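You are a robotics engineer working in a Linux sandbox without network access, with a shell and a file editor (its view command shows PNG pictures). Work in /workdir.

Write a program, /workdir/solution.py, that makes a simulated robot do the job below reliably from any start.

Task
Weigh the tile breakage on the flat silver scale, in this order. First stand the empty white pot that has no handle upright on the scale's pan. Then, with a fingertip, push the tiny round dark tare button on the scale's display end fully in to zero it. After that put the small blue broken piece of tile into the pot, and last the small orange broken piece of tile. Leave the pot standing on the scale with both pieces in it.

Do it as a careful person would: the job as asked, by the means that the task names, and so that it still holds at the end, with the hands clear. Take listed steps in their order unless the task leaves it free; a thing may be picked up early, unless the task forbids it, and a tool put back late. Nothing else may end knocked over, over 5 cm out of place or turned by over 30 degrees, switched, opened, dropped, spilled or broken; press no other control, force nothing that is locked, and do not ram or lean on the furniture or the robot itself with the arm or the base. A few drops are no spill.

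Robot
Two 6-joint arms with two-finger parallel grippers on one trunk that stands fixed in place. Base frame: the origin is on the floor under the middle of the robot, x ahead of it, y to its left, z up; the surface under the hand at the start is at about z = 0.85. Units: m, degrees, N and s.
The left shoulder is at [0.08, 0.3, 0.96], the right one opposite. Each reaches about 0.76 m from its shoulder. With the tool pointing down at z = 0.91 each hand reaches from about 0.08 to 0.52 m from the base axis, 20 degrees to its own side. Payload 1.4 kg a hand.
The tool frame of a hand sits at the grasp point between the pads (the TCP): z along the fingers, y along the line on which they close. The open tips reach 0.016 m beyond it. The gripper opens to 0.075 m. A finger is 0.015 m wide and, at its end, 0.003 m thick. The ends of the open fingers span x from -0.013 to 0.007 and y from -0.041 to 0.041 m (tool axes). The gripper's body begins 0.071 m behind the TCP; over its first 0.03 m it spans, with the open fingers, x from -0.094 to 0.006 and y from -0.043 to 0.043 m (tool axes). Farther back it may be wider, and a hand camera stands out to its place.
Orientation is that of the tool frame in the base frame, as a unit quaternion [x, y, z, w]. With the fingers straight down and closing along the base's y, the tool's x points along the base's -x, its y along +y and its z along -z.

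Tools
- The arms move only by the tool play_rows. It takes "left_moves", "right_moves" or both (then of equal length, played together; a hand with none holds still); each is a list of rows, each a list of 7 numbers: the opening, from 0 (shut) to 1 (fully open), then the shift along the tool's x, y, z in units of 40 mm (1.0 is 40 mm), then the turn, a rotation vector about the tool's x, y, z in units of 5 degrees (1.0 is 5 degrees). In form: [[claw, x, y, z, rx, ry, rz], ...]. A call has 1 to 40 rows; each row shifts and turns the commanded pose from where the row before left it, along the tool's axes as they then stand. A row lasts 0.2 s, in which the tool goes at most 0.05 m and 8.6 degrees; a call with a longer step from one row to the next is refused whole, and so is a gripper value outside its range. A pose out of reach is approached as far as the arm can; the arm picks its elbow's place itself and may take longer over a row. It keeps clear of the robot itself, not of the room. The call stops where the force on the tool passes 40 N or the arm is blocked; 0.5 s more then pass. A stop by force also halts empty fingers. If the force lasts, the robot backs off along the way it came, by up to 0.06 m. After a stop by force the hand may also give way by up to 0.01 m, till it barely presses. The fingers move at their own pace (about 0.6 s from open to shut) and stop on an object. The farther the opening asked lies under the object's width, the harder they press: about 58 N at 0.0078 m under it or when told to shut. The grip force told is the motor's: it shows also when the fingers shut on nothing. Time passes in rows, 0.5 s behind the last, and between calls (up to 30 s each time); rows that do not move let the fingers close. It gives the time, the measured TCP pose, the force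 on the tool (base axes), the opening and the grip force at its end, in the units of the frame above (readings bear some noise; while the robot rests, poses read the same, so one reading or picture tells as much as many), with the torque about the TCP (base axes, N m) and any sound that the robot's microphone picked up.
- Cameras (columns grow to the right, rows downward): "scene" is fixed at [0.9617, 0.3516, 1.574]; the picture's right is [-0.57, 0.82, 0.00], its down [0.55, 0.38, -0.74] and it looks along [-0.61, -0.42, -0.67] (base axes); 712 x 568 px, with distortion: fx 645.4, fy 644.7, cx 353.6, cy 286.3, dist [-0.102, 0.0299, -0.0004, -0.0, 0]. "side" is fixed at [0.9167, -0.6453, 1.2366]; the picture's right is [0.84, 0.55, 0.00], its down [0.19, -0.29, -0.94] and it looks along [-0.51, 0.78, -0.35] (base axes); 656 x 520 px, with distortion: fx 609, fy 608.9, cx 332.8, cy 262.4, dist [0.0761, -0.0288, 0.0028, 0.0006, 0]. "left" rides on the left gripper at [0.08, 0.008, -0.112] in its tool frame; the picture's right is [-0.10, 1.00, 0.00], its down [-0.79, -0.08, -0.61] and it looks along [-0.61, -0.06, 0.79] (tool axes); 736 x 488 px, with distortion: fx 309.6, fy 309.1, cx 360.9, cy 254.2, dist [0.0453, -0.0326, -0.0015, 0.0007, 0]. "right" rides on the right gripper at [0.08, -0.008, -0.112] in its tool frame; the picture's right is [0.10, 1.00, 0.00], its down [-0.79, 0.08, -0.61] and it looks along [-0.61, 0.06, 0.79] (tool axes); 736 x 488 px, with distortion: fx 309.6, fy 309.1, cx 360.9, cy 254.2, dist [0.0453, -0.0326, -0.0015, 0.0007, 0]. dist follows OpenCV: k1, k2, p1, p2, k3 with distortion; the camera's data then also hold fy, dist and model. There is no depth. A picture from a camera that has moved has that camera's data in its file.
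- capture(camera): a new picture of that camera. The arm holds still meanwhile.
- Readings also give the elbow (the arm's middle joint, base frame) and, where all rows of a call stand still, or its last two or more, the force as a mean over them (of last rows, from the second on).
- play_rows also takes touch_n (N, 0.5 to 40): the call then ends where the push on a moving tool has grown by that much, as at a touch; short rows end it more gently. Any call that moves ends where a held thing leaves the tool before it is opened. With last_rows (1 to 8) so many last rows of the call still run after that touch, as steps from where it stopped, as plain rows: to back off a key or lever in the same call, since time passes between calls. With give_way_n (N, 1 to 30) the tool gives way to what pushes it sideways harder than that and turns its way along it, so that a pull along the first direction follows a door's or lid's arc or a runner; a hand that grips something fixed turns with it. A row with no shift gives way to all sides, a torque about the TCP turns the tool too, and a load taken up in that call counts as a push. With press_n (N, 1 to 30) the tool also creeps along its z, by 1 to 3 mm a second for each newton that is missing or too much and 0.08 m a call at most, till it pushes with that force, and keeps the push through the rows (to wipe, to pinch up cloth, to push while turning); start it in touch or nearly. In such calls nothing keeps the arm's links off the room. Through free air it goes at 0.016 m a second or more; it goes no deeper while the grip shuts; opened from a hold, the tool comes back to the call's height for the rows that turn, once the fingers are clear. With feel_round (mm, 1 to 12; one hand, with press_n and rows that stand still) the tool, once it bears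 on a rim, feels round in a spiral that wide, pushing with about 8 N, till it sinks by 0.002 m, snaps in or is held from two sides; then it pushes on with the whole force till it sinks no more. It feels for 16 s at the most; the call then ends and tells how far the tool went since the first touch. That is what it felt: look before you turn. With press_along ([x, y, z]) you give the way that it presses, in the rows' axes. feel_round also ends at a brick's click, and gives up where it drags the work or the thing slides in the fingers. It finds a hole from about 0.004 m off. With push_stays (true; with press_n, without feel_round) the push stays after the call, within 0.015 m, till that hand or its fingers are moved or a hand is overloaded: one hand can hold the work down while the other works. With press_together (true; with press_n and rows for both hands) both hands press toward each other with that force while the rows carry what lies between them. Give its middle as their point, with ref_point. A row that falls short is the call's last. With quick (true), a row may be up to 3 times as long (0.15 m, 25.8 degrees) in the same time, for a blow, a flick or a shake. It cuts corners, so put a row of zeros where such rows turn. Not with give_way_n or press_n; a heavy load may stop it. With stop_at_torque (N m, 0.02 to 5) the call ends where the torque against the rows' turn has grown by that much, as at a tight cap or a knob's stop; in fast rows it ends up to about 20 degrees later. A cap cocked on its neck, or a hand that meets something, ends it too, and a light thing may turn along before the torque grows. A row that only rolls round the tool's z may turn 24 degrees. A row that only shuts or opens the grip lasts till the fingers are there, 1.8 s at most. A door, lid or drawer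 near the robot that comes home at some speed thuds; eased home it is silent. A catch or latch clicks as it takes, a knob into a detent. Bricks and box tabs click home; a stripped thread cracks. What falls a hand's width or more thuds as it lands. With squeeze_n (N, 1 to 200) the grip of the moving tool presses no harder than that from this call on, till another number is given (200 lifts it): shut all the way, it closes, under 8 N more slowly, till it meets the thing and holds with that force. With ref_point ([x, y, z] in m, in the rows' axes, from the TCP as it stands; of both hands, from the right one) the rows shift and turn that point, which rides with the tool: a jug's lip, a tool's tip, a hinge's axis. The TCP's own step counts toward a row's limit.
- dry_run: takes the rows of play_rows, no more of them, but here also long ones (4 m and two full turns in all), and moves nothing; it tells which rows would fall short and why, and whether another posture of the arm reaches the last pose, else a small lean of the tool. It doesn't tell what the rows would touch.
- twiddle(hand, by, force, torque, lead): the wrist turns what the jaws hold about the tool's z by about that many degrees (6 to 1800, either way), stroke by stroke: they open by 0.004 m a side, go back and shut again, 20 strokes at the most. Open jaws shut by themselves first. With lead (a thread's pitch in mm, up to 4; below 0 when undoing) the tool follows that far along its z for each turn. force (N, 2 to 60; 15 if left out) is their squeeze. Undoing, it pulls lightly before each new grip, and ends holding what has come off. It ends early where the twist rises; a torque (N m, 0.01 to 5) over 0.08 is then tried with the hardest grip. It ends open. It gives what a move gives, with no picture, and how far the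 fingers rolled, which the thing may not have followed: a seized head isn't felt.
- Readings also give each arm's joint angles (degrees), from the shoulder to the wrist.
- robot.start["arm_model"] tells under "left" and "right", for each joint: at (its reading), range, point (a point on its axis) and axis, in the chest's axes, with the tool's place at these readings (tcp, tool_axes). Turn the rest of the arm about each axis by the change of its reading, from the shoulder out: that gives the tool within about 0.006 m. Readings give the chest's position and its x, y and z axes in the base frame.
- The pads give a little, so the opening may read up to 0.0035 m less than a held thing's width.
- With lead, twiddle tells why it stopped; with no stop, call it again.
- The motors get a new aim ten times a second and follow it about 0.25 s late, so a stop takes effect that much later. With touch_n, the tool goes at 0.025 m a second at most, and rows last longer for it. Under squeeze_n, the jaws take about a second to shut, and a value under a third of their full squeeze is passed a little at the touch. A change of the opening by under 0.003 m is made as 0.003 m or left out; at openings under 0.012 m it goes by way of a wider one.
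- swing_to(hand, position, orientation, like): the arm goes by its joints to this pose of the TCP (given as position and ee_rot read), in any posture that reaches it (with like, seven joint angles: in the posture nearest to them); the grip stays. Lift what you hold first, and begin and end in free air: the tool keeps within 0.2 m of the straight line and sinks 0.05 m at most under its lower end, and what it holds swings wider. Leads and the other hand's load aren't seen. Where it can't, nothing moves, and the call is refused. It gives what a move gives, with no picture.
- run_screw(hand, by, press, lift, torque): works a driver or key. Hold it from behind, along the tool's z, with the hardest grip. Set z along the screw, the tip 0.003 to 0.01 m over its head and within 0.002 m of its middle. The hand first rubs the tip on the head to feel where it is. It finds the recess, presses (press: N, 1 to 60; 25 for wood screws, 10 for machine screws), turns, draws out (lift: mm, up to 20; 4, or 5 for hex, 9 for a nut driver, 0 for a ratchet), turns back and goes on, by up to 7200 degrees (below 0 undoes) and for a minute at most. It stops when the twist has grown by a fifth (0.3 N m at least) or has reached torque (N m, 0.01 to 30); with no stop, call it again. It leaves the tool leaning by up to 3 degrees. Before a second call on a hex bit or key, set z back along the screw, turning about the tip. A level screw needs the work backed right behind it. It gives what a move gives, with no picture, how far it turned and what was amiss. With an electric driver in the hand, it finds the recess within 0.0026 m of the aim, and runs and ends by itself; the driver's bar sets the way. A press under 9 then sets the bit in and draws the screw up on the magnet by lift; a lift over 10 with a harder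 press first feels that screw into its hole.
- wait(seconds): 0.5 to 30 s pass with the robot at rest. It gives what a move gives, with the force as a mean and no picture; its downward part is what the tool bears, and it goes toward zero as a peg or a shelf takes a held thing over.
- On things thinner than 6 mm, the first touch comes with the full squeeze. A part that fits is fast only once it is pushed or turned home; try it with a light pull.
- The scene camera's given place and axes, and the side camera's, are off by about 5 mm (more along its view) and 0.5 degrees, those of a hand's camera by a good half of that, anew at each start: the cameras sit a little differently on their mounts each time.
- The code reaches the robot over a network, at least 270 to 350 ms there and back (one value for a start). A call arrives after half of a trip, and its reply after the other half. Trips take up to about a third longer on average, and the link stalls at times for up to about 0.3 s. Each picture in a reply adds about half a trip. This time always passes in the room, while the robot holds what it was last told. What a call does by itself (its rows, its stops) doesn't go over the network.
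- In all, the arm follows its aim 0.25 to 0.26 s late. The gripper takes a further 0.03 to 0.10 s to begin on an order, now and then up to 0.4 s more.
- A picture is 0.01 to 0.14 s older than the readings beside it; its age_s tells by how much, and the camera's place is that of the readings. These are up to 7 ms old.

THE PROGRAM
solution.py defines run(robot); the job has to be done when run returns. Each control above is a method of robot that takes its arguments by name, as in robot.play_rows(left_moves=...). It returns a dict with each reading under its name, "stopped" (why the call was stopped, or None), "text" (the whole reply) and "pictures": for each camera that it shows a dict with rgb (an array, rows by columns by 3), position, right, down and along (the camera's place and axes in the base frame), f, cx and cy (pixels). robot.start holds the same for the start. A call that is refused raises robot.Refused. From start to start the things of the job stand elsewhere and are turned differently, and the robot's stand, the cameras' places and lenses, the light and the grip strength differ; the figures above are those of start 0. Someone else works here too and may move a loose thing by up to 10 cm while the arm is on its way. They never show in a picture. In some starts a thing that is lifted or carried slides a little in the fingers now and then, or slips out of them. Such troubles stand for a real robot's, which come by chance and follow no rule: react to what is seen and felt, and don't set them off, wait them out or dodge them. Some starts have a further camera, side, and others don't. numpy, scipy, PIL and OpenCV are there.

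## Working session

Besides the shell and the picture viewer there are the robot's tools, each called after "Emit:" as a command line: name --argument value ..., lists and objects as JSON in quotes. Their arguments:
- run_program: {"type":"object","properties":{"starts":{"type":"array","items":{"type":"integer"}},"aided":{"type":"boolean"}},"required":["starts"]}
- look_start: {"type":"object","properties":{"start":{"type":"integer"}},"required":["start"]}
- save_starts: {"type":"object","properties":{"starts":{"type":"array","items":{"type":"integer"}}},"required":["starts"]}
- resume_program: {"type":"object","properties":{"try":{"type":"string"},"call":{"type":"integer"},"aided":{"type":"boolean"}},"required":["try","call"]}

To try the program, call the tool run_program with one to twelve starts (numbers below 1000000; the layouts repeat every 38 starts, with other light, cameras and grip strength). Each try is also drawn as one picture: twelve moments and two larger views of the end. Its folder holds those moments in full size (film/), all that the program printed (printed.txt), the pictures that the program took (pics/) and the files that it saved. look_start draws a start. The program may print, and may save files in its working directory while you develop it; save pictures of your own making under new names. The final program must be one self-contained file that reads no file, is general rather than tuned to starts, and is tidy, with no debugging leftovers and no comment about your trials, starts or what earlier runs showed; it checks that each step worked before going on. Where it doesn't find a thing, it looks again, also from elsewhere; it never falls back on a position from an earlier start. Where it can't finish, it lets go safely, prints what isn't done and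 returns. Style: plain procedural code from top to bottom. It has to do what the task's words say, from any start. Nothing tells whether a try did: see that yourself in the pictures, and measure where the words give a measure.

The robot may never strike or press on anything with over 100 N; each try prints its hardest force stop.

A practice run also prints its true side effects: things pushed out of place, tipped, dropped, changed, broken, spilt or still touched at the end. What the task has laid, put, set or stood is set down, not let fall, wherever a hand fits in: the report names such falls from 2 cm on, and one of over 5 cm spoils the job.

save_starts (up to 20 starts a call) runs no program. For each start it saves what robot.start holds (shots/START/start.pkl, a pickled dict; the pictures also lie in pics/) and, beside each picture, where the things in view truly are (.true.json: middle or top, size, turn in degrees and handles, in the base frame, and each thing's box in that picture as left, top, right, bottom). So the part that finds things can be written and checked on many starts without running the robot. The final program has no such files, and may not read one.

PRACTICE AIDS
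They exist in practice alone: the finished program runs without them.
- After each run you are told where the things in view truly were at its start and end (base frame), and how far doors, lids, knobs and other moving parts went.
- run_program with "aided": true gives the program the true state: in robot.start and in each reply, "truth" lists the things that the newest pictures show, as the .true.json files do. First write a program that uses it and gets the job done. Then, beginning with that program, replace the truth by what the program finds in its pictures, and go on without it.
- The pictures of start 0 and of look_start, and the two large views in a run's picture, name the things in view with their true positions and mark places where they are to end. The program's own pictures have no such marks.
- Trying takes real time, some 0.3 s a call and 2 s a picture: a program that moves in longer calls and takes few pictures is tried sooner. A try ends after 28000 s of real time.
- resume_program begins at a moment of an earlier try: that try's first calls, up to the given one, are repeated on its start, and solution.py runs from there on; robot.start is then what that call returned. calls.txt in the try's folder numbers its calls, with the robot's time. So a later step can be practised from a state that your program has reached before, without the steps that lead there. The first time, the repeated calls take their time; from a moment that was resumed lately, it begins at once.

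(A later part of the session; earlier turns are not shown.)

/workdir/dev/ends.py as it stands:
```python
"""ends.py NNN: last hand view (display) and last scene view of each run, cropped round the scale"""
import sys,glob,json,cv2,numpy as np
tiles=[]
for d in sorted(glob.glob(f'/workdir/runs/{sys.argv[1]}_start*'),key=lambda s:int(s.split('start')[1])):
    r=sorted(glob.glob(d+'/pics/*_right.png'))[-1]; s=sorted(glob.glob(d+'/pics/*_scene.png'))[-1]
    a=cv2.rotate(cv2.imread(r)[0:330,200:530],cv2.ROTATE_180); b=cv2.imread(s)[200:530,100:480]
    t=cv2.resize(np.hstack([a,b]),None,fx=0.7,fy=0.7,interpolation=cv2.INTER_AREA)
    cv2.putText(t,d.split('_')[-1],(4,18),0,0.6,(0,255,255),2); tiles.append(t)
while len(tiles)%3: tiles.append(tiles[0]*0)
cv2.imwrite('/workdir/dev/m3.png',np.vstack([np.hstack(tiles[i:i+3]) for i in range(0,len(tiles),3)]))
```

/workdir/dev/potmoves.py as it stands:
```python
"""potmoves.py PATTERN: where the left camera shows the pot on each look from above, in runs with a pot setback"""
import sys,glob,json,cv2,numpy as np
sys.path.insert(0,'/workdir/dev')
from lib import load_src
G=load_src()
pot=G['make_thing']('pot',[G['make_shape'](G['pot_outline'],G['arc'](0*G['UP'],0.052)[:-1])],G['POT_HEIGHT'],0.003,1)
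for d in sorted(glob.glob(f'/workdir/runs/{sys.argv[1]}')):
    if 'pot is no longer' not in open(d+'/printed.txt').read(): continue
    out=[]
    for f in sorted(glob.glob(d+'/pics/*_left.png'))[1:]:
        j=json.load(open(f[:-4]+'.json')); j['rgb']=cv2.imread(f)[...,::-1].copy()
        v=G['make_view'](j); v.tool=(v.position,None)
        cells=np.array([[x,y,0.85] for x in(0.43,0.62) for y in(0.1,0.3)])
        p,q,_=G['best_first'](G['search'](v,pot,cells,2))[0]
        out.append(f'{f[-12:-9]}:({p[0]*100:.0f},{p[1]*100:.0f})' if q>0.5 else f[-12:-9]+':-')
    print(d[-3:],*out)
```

Emit:
run_program --starts '[575,576,577,578,579,580,581]'

```text
start 575: the program ran to its end; ended at 221 s after 124 calls; force stops 0; side effects: none; picture: runs/036_start575/film.png
truly, at the start (base frame, m): mixing pot middle [0.528, 0.134, 0.908], turned 145.0 degrees; kitchen scale pan top [0.508, -0.1, 0.868], turned -90.0 degrees; kitchen scale tare button middle [0.404, -0.155, 0.869], slid to -0.0 (shut 0.0, open 0.002); broken tile piece middle [0.368, -0.271, 0.859], turned 89.0 degrees; broken tile piece middle [0.501, -0.338, 0.859], turned -39.0 degrees; kitchen scale middle [0.49, -0.1, 0.859], turned -90.0 degrees; tool drawer middle [0.588, 0.425, 0.698], slid to 0.0 (shut 0.0, open 0.36); cloth drawer middle [0.588, -0.12, 0.698], slid to 0.0 (shut 0.0, open 0.36); sanding block middle [0.7, -0.42, 0.865], turned -5.0 degrees; flower tile middle [0.72, -0.2, 0.859], turned -92.0 degrees; hand mould middle [0.74, 0.27, 0.867], turned -90.0 degrees; unpressed blue-faced cake middle [0.72, 0.5, 0.863], turned -87.0 degrees; sponge middle [0.69, -0.55, 0.866]; sample drawer middle [0.588, -0.59, 0.698], slid to 0.0 (shut 0.0, open 0.36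); ring stencil middle [0.73, 0.05, 0.883], turned -86.0 degrees
truly, at the end (base frame, m): mixing pot middle [0.513, -0.096, 0.926], turned 122.0 degrees; kitchen scale pan top [0.508, -0.1, 0.868], turned -90.0 degrees; kitchen scale tare button middle [0.404, -0.155, 0.869], slid to -0.0 (shut 0.0, open 0.002); paint brush middle [0.52, -0.75, 0.858], turned -85.0 degrees
truly, parts that move: kitchen scale tare button slides from 0 (shut) to 2 (open) mm: -0 at the start, -0 to 2 on the way, -0 at the end; tool drawer slides from 0 (shut) to 360 (open) mm: 0 at the start, 0 to 0 on the way, 0 at the end; cloth drawer slides from 0 (shut) to 360 (open) mm: 0 at the start, 0 to 0 on the way, 0 at the end; sample drawer slides from 0 (shut) to 360 (open) mm: 0 at the start, 0 to 0 on the way, 0 at the end

start 576: the program ran to its end; ended at 221 s after 130 calls; force stops 0; side effects: none; picture: runs/036_start576/film.png
truly, at the start (base frame, m): mixing pot middle [0.505, 0.212, 0.908], turned 117.0 degrees; kitchen scale pan top [0.558, -0.05, 0.868], turned -90.0 degrees; kitchen scale tare button middle [0.454, -0.105, 0.869], slid to -0.0 (shut 0.0, open 0.002); broken tile piece middle [0.456, -0.21, 0.859], turned 144.0 degrees; broken tile piece middle [0.587, -0.287, 0.859], turned -74.0 degrees; kitchen scale middle [0.54, -0.05, 0.859], turned -90.0 degrees; sanding block middle [0.75, -0.37, 0.865], turned -5.0 degrees; cloth drawer middle [0.638, -0.07, 0.698], slid to 0.0 (shut 0.0, open 0.36); sample drawer middle [0.638, -0.54, 0.698], slid to 0.0 (shut 0.0, open 0.36); sponge middle [0.74, -0.5, 0.866]; flower tile middle [0.77, -0.15, 0.859], turned -92.0 degrees; tool drawer middle [0.638, 0.475, 0.698], slid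 to 0.0 (shut 0.0, open 0.36); paint brush middle [0.57, -0.7, 0.858], turned -85.0 degrees
truly, at the end (base frame, m): mixing pot middle [0.566, -0.048, 0.926], turned 88.0 degrees; kitchen scale tare button middle [0.454, -0.105, 0.869], slid to -0.0 (shut 0.0, open 0.002); paint brush middle [0.57, -0.7, 0.858], turned -85.0 degrees
truly, parts that move: kitchen scale tare button slides from 0 (shut) to 2 (open) mm: -0 at the start, -0 to 2 on the way, -0 at the end; cloth drawer slides from 0 (shut) to 360 (open) mm: 0 at the start, 0 to 0 on the way, 0 at the end; sample drawer slides from 0 (shut) to 360 (open) mm: 0 at the start, 0 to 0 on the way, 0 at the end; tool drawer slides from 0 (shut) to 360 (open) mm: 0 at the start, 0 to 0 on the way, 0 at the end

start 577: the program ran to its end; ended at 233 s after 130 calls; force stops 0; side effects: none; picture: runs/036_start577/film.png
truly, at the start (base frame, m): mixing pot middle [0.521, 0.167, 0.908], turned 4.0 degrees; kitchen scale pan top [0.558, -0.1, 0.868], turned -90.0 degrees; kitchen scale tare button middle [0.454, -0.155, 0.869], slid to -0.0 (shut 0.0, open 0.002); broken tile piece middle [0.512, -0.234, 0.859], turned 100.0 degrees; broken tile piece middle [0.654, -0.336, 0.859], turned 19.0 degrees; kitchen scale middle [0.54, -0.1, 0.859], turned -90.0 degrees; tool drawer middle [0.638, 0.425, 0.698], slid to 0.0 (shut 0.0, open 0.36); cloth drawer middle [0.638, -0.12, 0.698], slid to 0.0 (shut 0.0, open 0.36); sanding block middle [0.75, -0.42, 0.865], turned -5.0 degrees; flower tile middle [0.77, -0.2, 0.859], turned -92.0 degrees; hand mould middle [0.79, 0.27, 0.867], turned -90.0 degrees; sample drawer middle [0.638, -0.59, 0.698], slid to 0.0 (shut 0.0,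 open 0.36); unpressed blue-faced cake middle [0.77, 0.5, 0.863], turned -87.0 degrees; sponge middle [0.74, -0.55, 0.866]
truly, at the end (base frame, m): mixing pot middle [0.565, -0.099, 0.926], turned -21.0 degrees; kitchen scale pan top [0.558, -0.1, 0.868], turned -90.0 degrees; kitchen scale tare button middle [0.454, -0.155, 0.869], slid to -0.0 (shut 0.0, open 0.002); broken tile piece middle [0.567, -0.094, 0.899], turned 16.0 degrees
truly, parts that move: kitchen scale tare button slides from 0 (shut) to 2 (open) mm: -0 at the start, -0 to 2 on the way, -0 at the end; tool drawer slides from 0 (shut) to 360 (open) mm: 0 at the start, 0 to 0 on the way, 0 at the end; cloth drawer slides from 0 (shut) to 360 (open) mm: 0 at the start, 0 to 0 on the way, 0 at the end; sample drawer slides from 0 (shut) to 360 (open) mm: 0 at the start, 0 to 0 on the way, 0 at the end

start 578: the program ran to its end; ended at 228 s after 129 calls; force stops 0; side effects: none; picture: runs/036_start578/film.png
truly, at the start (base frame, m): mixing pot middle [0.515, 0.182, 0.908], turned -26.0 degrees; kitchen scale pan top [0.558, -0.1, 0.868], turned -90.0 degrees; kitchen scale tare button middle [0.454, -0.155, 0.869], slid to -0.0 (shut 0.0, open 0.002); broken tile piece middle [0.598, -0.261, 0.859], turned 17.0 degrees; broken tile piece middle [0.628, -0.349, 0.859], turned -137.0 degrees; kitchen scale middle [0.54, -0.1, 0.859], turned -90.0 degrees; tool drawer middle [0.638, 0.425, 0.698], slid to 0.0 (shut 0.0, open 0.36); cloth drawer middle [0.638, -0.12, 0.698], slid to 0.0 (shut 0.0, open 0.36); sanding block middle [0.75, -0.42, 0.865], turned -5.0 degrees; flower tile middle [0.77, -0.2, 0.859], turned -92.0 degrees; hand mould middle [0.79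, 0.27, 0.867], turned -90.0 degrees; sample drawer middle [0.638, -0.59, 0.698], slid to 0.0 (shut 0.0, open 0.36); unpressed blue-faced cake middle [0.77, 0.5, 0.863], turned -87.0 degrees; sponge middle [0.74, -0.55, 0.866]
truly, at the end (base frame, m): mixing pot middle [0.571, -0.095, 0.926], turned -44.0 degrees; kitchen scale pan top [0.558, -0.1, 0.868], turned -90.0 degrees; kitchen scale tare button middle [0.454, -0.155, 0.869], slid to -0.0 (shut 0.0, open 0.002)
truly, parts that move: kitchen scale tare button slides from 0 (shut) to 2 (open) mm: -0 at the start, -0 to 2 on the way, -0 at the end; tool drawer slides from 0 (shut) to 360 (open) mm: 0 at the start, 0 to 0 on the way, 0 at the end; cloth drawer slides from 0 (shut) to 360 (open) mm: 0 at the start, 0 to 0 on the way, 0 at the end; sample drawer slides from 0 (shut) to 360 (open) mm: 0 at the start, 0 to 0 on the way, 0 at the end

start 579: the program ran to its end; ended at 227 s after 125 calls; force stops 0; side effects: none; picture: runs/036_start579/film.png
truly, at the start (base frame, m): mixing pot middle [0.468, 0.081, 0.908], turned 78.0 degrees; kitchen scale pan top [0.558, -0.1, 0.868], turned -90.0 degrees; kitchen scale tare button middle [0.454, -0.155, 0.869], slid to -0.0 (shut 0.0, open 0.002); broken tile piece middle [0.506, -0.339, 0.859], turned -76.0 degrees; broken tile piece middle [0.627, -0.364, 0.859], turned 151.0 degrees; kitchen scale middle [0.54, -0.1, 0.859], turned -90.0 degrees; tool drawer middle [0.638, 0.425, 0.698], slid to 0.0 (shut 0.0, open 0.36); cloth drawer middle [0.638, -0.12, 0.698], slid to 0.0 (shut 0.0, open 0.36); sanding block middle [0.75, -0.42, 0.865], turned -5.0 degrees; flower tile middle [0.77, -0.2, 0.859], turned -92.0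 degrees; hand mould middle [0.79, 0.27, 0.867], turned -90.0 degrees; sample drawer middle [0.638, -0.59, 0.698], slid to 0.0 (shut 0.0, open 0.36); unpressed blue-faced cake middle [0.77, 0.5, 0.863], turned -87.0 degrees; sponge middle [0.74, -0.55, 0.866]
truly, at the end (base frame, m): mixing pot middle [0.56, -0.098, 0.926], turned 62.0 degrees; kitchen scale pan top [0.558, -0.1, 0.868], turned -90.0 degrees; kitchen scale tare button middle [0.454, -0.155, 0.869], slid to -0.0 (shut 0.0, open 0.002); broken tile piece middle [0.553, -0.093, 0.881], turned 29.0 degrees; broken tile piece middle [0.562, -0.102, 0.899], turned -153.0 degrees
truly, parts that move: kitchen scale tare button slides from 0 (shut) to 2 (open) mm: -0 at the start, -0 to 2 on the way, -0 at the end; tool drawer slides from 0 (shut) to 360 (open) mm: 0 at the start, 0 to 0 on the way, 0 at the end; cloth drawer slides from 0 (shut) to 360 (open) mm: 0 at the start, 0 to 0 on the way, 0 at the end; sample drawer slides from 0 (shut) to 360 (open) mm: 0 at the start, 0 to 0 on the way, 0 at the end

start 580: the program ran to its end; ended at 210 s after 124 calls; force stops 0; side effects: none; picture: runs/036_start580/film.png
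truly, at the start (base frame, m): mixing pot middle [0.512, 0.234, 0.908], turned -153.0 degrees; kitchen scale pan top [0.558, -0.05, 0.868], turned -90.0 degrees; kitchen scale tare button middle [0.454, -0.105, 0.869], slid to -0.0 (shut 0.0, open 0.002); broken tile piece middle [0.44, -0.313, 0.859], turned 32.0 degrees; broken tile piece middle [0.527, -0.364, 0.859], turned 101.0 degrees; kitchen scale middle [0.54, -0.05, 0.859], turned -90.0 degrees; sanding block middle [0.75, -0.37, 0.865], turned -5.0 degrees; cloth drawer middle [0.638, -0.07, 0.698], slid to 0.0 (shut 0.0, open 0.36); sample drawer middle [0.638, -0.54, 0.698], slid to 0.0 (shut 0.0, open 0.36); sponge middle [0.74, -0.5, 0.866]; flower tile middle [0.77, -0.15, 0.859], turned -92.0 degrees; tool drawer middle [0.638, 0.475, 0.698], slid to 0.0 (shut 0.0, open 0.36); paint brush middle [0.57, -0.7, 0.858], turned -85.0 degrees
truly, at the end (base frame, m): mixing pot middle [0.566, -0.046, 0.926], turned -177.0 degrees; kitchen scale tare button middle [0.454, -0.105, 0.869], slid to -0.0 (shut 0.0, open 0.002); paint brush middle [0.57, -0.7, 0.858], turned -85.0 degrees
truly, parts that move: kitchen scale tare button slides from 0 (shut) to 2 (open) mm: -0 at the start, -0 to 2 on the way, -0 at the end; cloth drawer slides from 0 (shut) to 360 (open) mm: 0 at the start, 0 to 0 on the way, 0 at the end; sample drawer slides from 0 (shut) to 360 (open) mm: 0 at the start, 0 to 0 on the way, 0 at the end; tool drawer slides from 0 (shut) to 360 (open) mm: 0 at the start, 0 to 0 on the way, 0 at the end

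start 581: the program ran to its end; ended at 216 s after 127 calls; force stops 0; side effects: none; picture: runs/036_start581/film.png
truly, at the start (base frame, m): mixing pot middle [0.537, 0.141, 0.908], turned 13.0 degrees; kitchen scale pan top [0.508, -0.05, 0.868], turned -90.0 degrees; kitchen scale tare button middle [0.404, -0.105, 0.869], slid to -0.0 (shut 0.0, open 0.002); broken tile piece middle [0.398, -0.191, 0.859], turned 113.0 degrees; broken tile piece middle [0.449, -0.273, 0.859], turned 15.0 degrees; kitchen scale middle [0.49, -0.05, 0.859], turned -90.0 degrees; sanding block middle [0.7, -0.37, 0.865], turned -5.0 degrees; tool drawer middle [0.588, 0.475, 0.698], slid to 0.0 (shut 0.0, open 0.36); hand mould middle [0.74, 0.32, 0.867], turned -90.0 degrees; cloth drawer middle [0.588, -0.07, 0.698], slid to 0.0 (shut 0.0, open 0.36); sponge middle [0.69, -0.5, 0.866]; flower tile middle [0.72, -0.15, 0.859], turned -92.0 degrees; sample drawer middle [0.588, -0.54, 0.698], slid to 0.0 (shut 0.0, open 0.36); ring stencil middle [0.73, 0.1, 0.883], turned -86.0 degrees; unpressed blue-faced cake middle [0.72, 0.55, 0.863], turned -87.0 degrees; paint brush middle [0.52, -0.7, 0.858], turned -85.0 degrees
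truly, at the end (base frame, m): mixing pot middle [0.516, -0.043, 0.926], turned -2.0 degrees; kitchen scale pan top [0.508, -0.05, 0.868], turned -90.0 degrees; kitchen scale tare button middle [0.404, -0.105, 0.869], slid to -0.0 (shut 0.0, open 0.002); broken tile piece middle [0.517, -0.038, 0.899], turned 52.0 degrees; paint brush middle [0.52, -0.7, 0.858], turned -85.0 degrees
truly, parts that move: kitchen scale tare button slides from 0 (shut) to 2 (open) mm: -0 at the start, -0 to 2 on the way, -0 at the end; tool drawer slides from 0 (shut) to 360 (open) mm: 0 at the start, 0 to 0 on the way, 0 at the end; cloth drawer slides from 0 (shut) to 360 (open) mm: 0 at the start, 0 to 0 on the way, 0 at the end; sample drawer slides from 0 (shut) to 360 (open) mm: 0 at the start, 0 to 0 on the way, 0 at the end
```

```bash
cd /workdir && python3 dev/ends.py '03[56]' && cp dev/m3.png dev/ends_035.png; python3 dev/potmoves.py '035_start*'; grep -H . runs/03[3-6]_*/printed.txt | cut -c6-; cmp solution.py dev/final_v4.py && cmp solution.py runs/036_start581/solution.py && echo same; grep -n "open(\|pickle\|truth\|dbg\|TEST" solution.py; grep -n "#" solution.py | cut -c1-130 | grep -v -- "-----"; python3 - <<'E'
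import cv2,numpy as np,glob
t=[]
for run in ('035_start569','035_start571'):
    fs=sorted(glob.glob(f'/workdir/runs/{run}/pics/*.png')); n=[f.split('/')[-1] for f in fs]
    k=[i for i,x in enumerate(n) if x.endswith('left.png') and int(x[:3])>45][0]
    print(run,n[k-6:k+1])
    for f in fs[k-4:k]:
        i=cv2.resize(cv2.rotate(cv2.imread(f)[0:400,130:600],cv2.ROTATE_180),None,fx=0.6,fy=0.6); cv2.putText(i,run[-3:]+' '+f[-13:-10],(4,20),0,0.6,(0,255,255),2); t.append(i)
cv2.imwrite('/workdir/dev/m2.png',np.vstack([np.hstack(t[:4]),np.hstack(t[4:])]))
E
```

```text
569 017:(52,15) 022:- 024:- 028:- 075:- 080:- 083:- 087:-
571 017:(44,17) 022:(44,17) 025:(44,17) 029:(44,17) 067:(47,2) 070:(48,3) 075:(47,3) 078:-
573 017:(49,27) 022:(49,27) 025:(49,20) 033:(49,20) 035:(49,20) 040:(49,20) 042:(49,20) 046:(49,20)
033_start550/printed.txt:Setback: the pot is no longer where it was
033_start552/printed.txt:Setback: the pot is no longer where it was
033_start553/printed.txt:Setback: the pot is no longer where it was
034_start557/printed.txt:Setback: the pot is not to be seen in the hand
035_start569/printed.txt:Setback: the pot is no longer where it was
035_start571/printed.txt:Setback: the pot is no longer where it was
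035_start573/printed.txt:Setback: the pot is no longer where it was
same
20:TRAVEL = 1.05  # at this height a hand and its load clear the pot on the scale
21:ROUNDS = 16  # steps of the job, with those that have to be done again
22:SURE = 0.55  # the least quality at which the fit of an outline is believed
23:LIKELY = 0.47  # the same, right where the thing was a moment ago
24:GLARE = 3.55  # a view's brightness from which its colours are not to be trusted
25:# The part of the bench that is searched, as the middles of square cells.
29:# The pot; its origin is the middle of the rim.
31:# The scale; its origin is the middle of its top, x points away from the display end.
36:# A piece of tile; however it lies, its origin is this high above the ground under it.
40:# Its faces, the broad ones first; seen from outside, their vertices run anticlockwise.
43:# The gripper, in tool axes. A finger's outline is as its camera sees it, with y from the pad.
49:# How each kind of line shows: the gains for an inner side that is brighter, greener or warmer
50:# than the outer one, for a step of brightness either way, and for a thin bright streak.
165:    low[2] = bend  # a nearly straight elbow follows small corrections badly
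297:    red, green, blue = cv2.split(0.85 * np.log(smooth + 15) - 0.2 * np.log(270 - smooth))  # spreads highlights
356:# An outline is a function of the eye's place in the thing's own axes. It lists marks:
357:# (kind, point, direction of the line there, a point on the line's inner side, weight).
410:            elif a < b and a // 4 == b // 4:  # only the creases round a broad face show well
757:    # From lower down the camera would see the rim edge on.
763:    settle(rig, hand, position + 0.01 * axes[:, 2], axes, 0.003)  # deep enough to keep a pot that slides
838:    # The wrist gives under the push and would let the tip slide ahead, so it leads back a little.
868:        # One pad stays on the corner: between two slanting sides the piece would be squeezed out.
899:    if too_high > 0.001:  # a pinch on the upper edge alone does not hold
903:    piece.shapes = piece_shapes(colour_of(piece), FACES)  # should it slip out, it may land on any face
992:        if quality >= SURE:  # where it shows the pot tells how far this camera is off
035_start569 ['038_right.png', '044_right.png', '050_right.png', '058_right.png', '063_right.png', '069_right.png', '075_left.png']
035_start571 ['029_left.png', '038_right.png', '044_right.png', '052_right.png', '058_right.png', '064_right.png', '067_left.png']
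```

View /workdir/dev/ends_035.png

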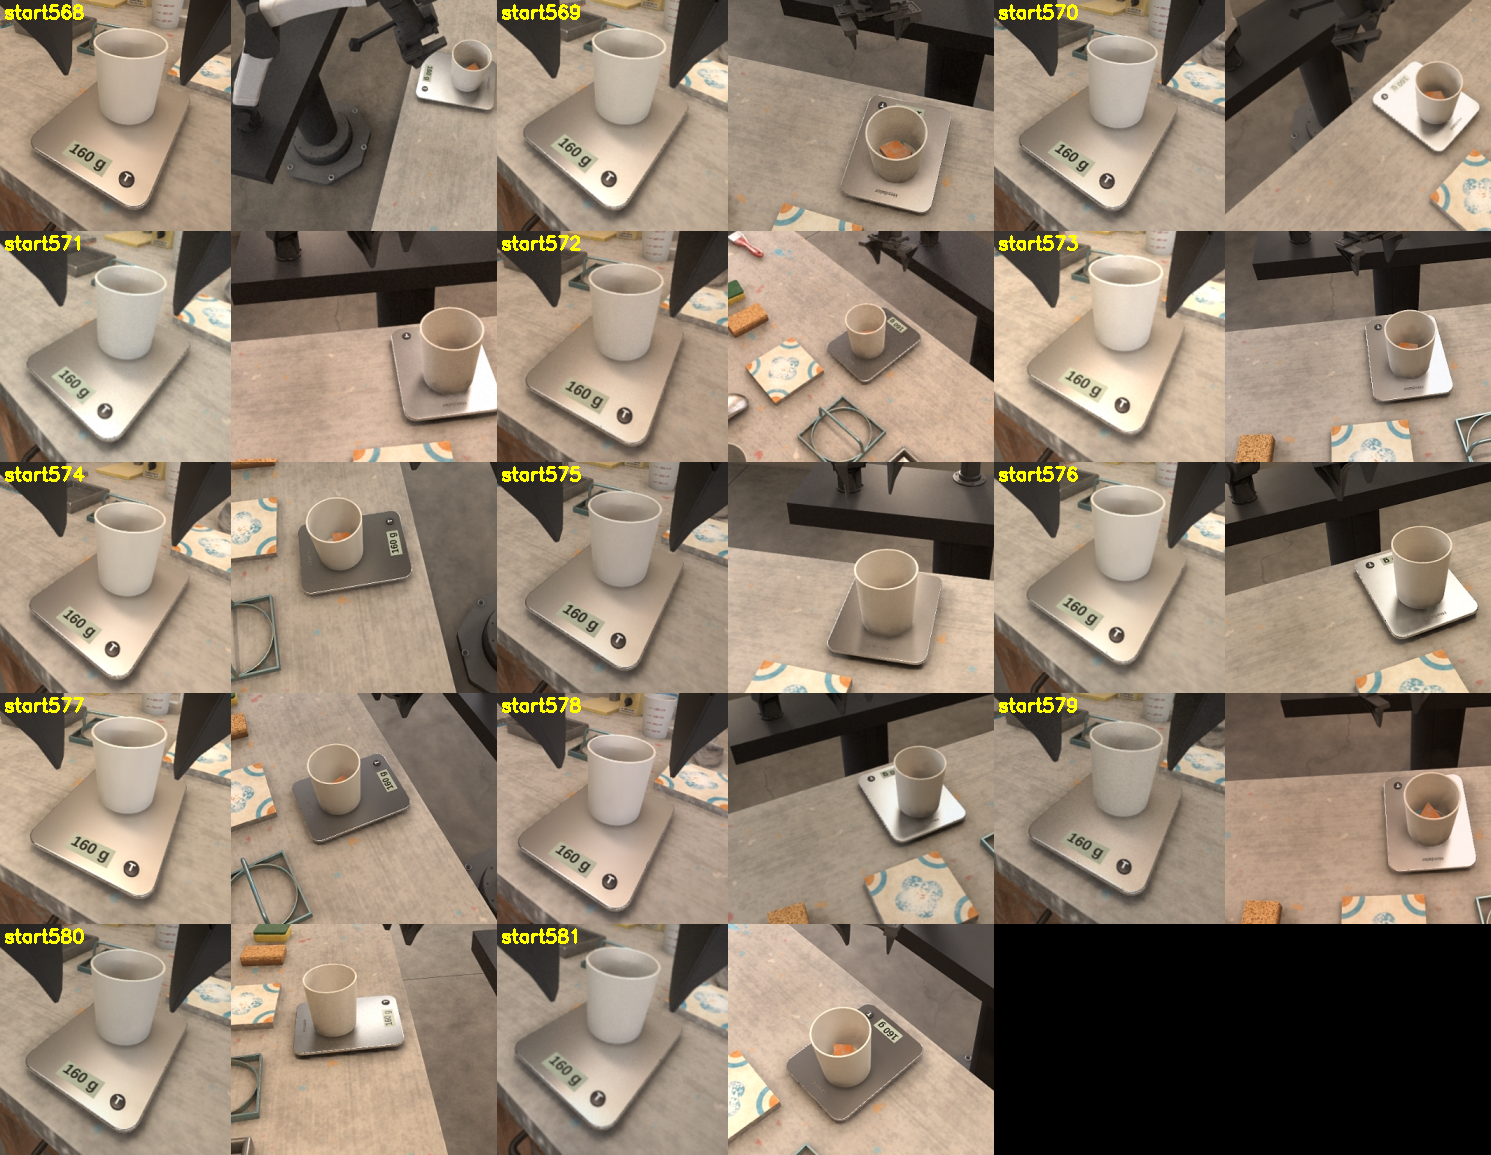

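View /workdir/dev/m2.png

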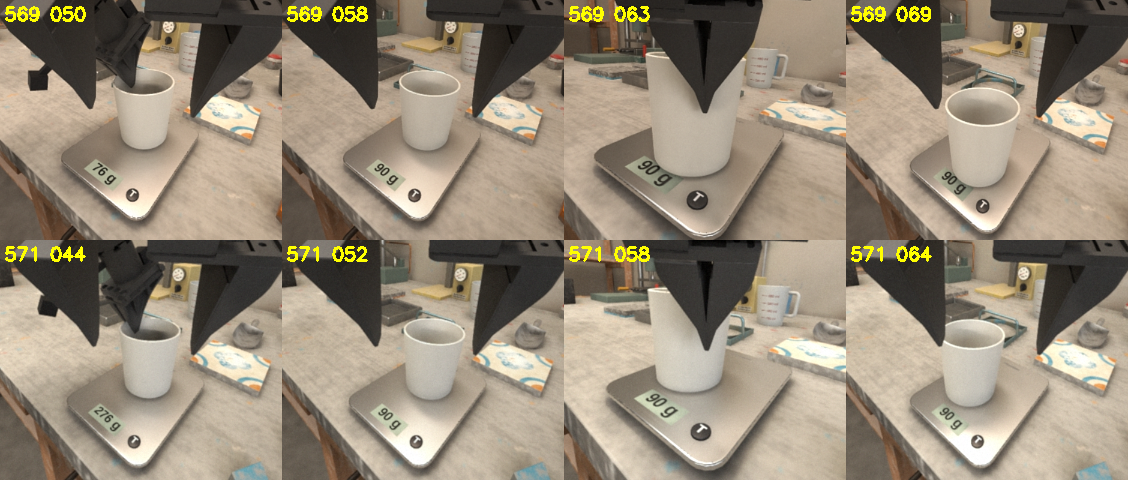

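```bash
cd /workdir && python3 dev/ends.py 028 && python3 -c "
import cv2; i=cv2.imread('dev/m3.png'); cv2.imwrite('dev/m2.png',cv2.resize(i,None,fx=0.8,fy=0.8,interpolation=cv2.INTER_AREA))"; cmp solution.py dev/final_v4.py && echo final
```

```text
final
```

View /workdir/dev/m2.png

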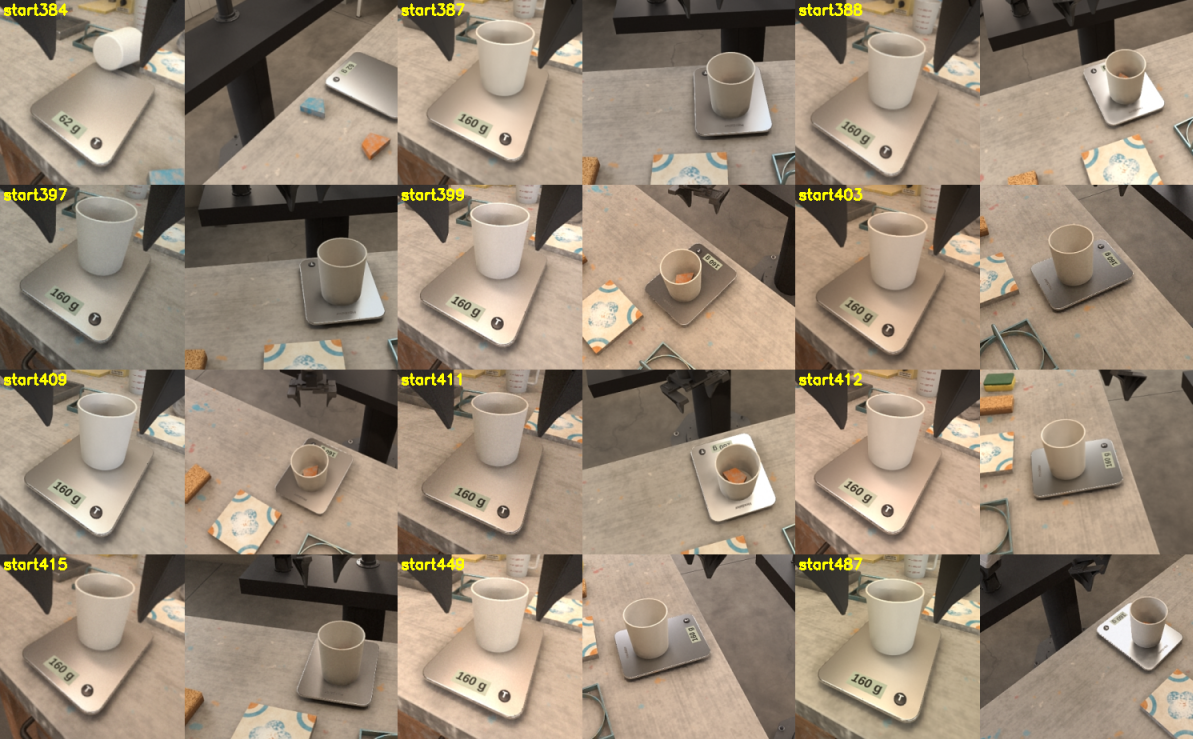

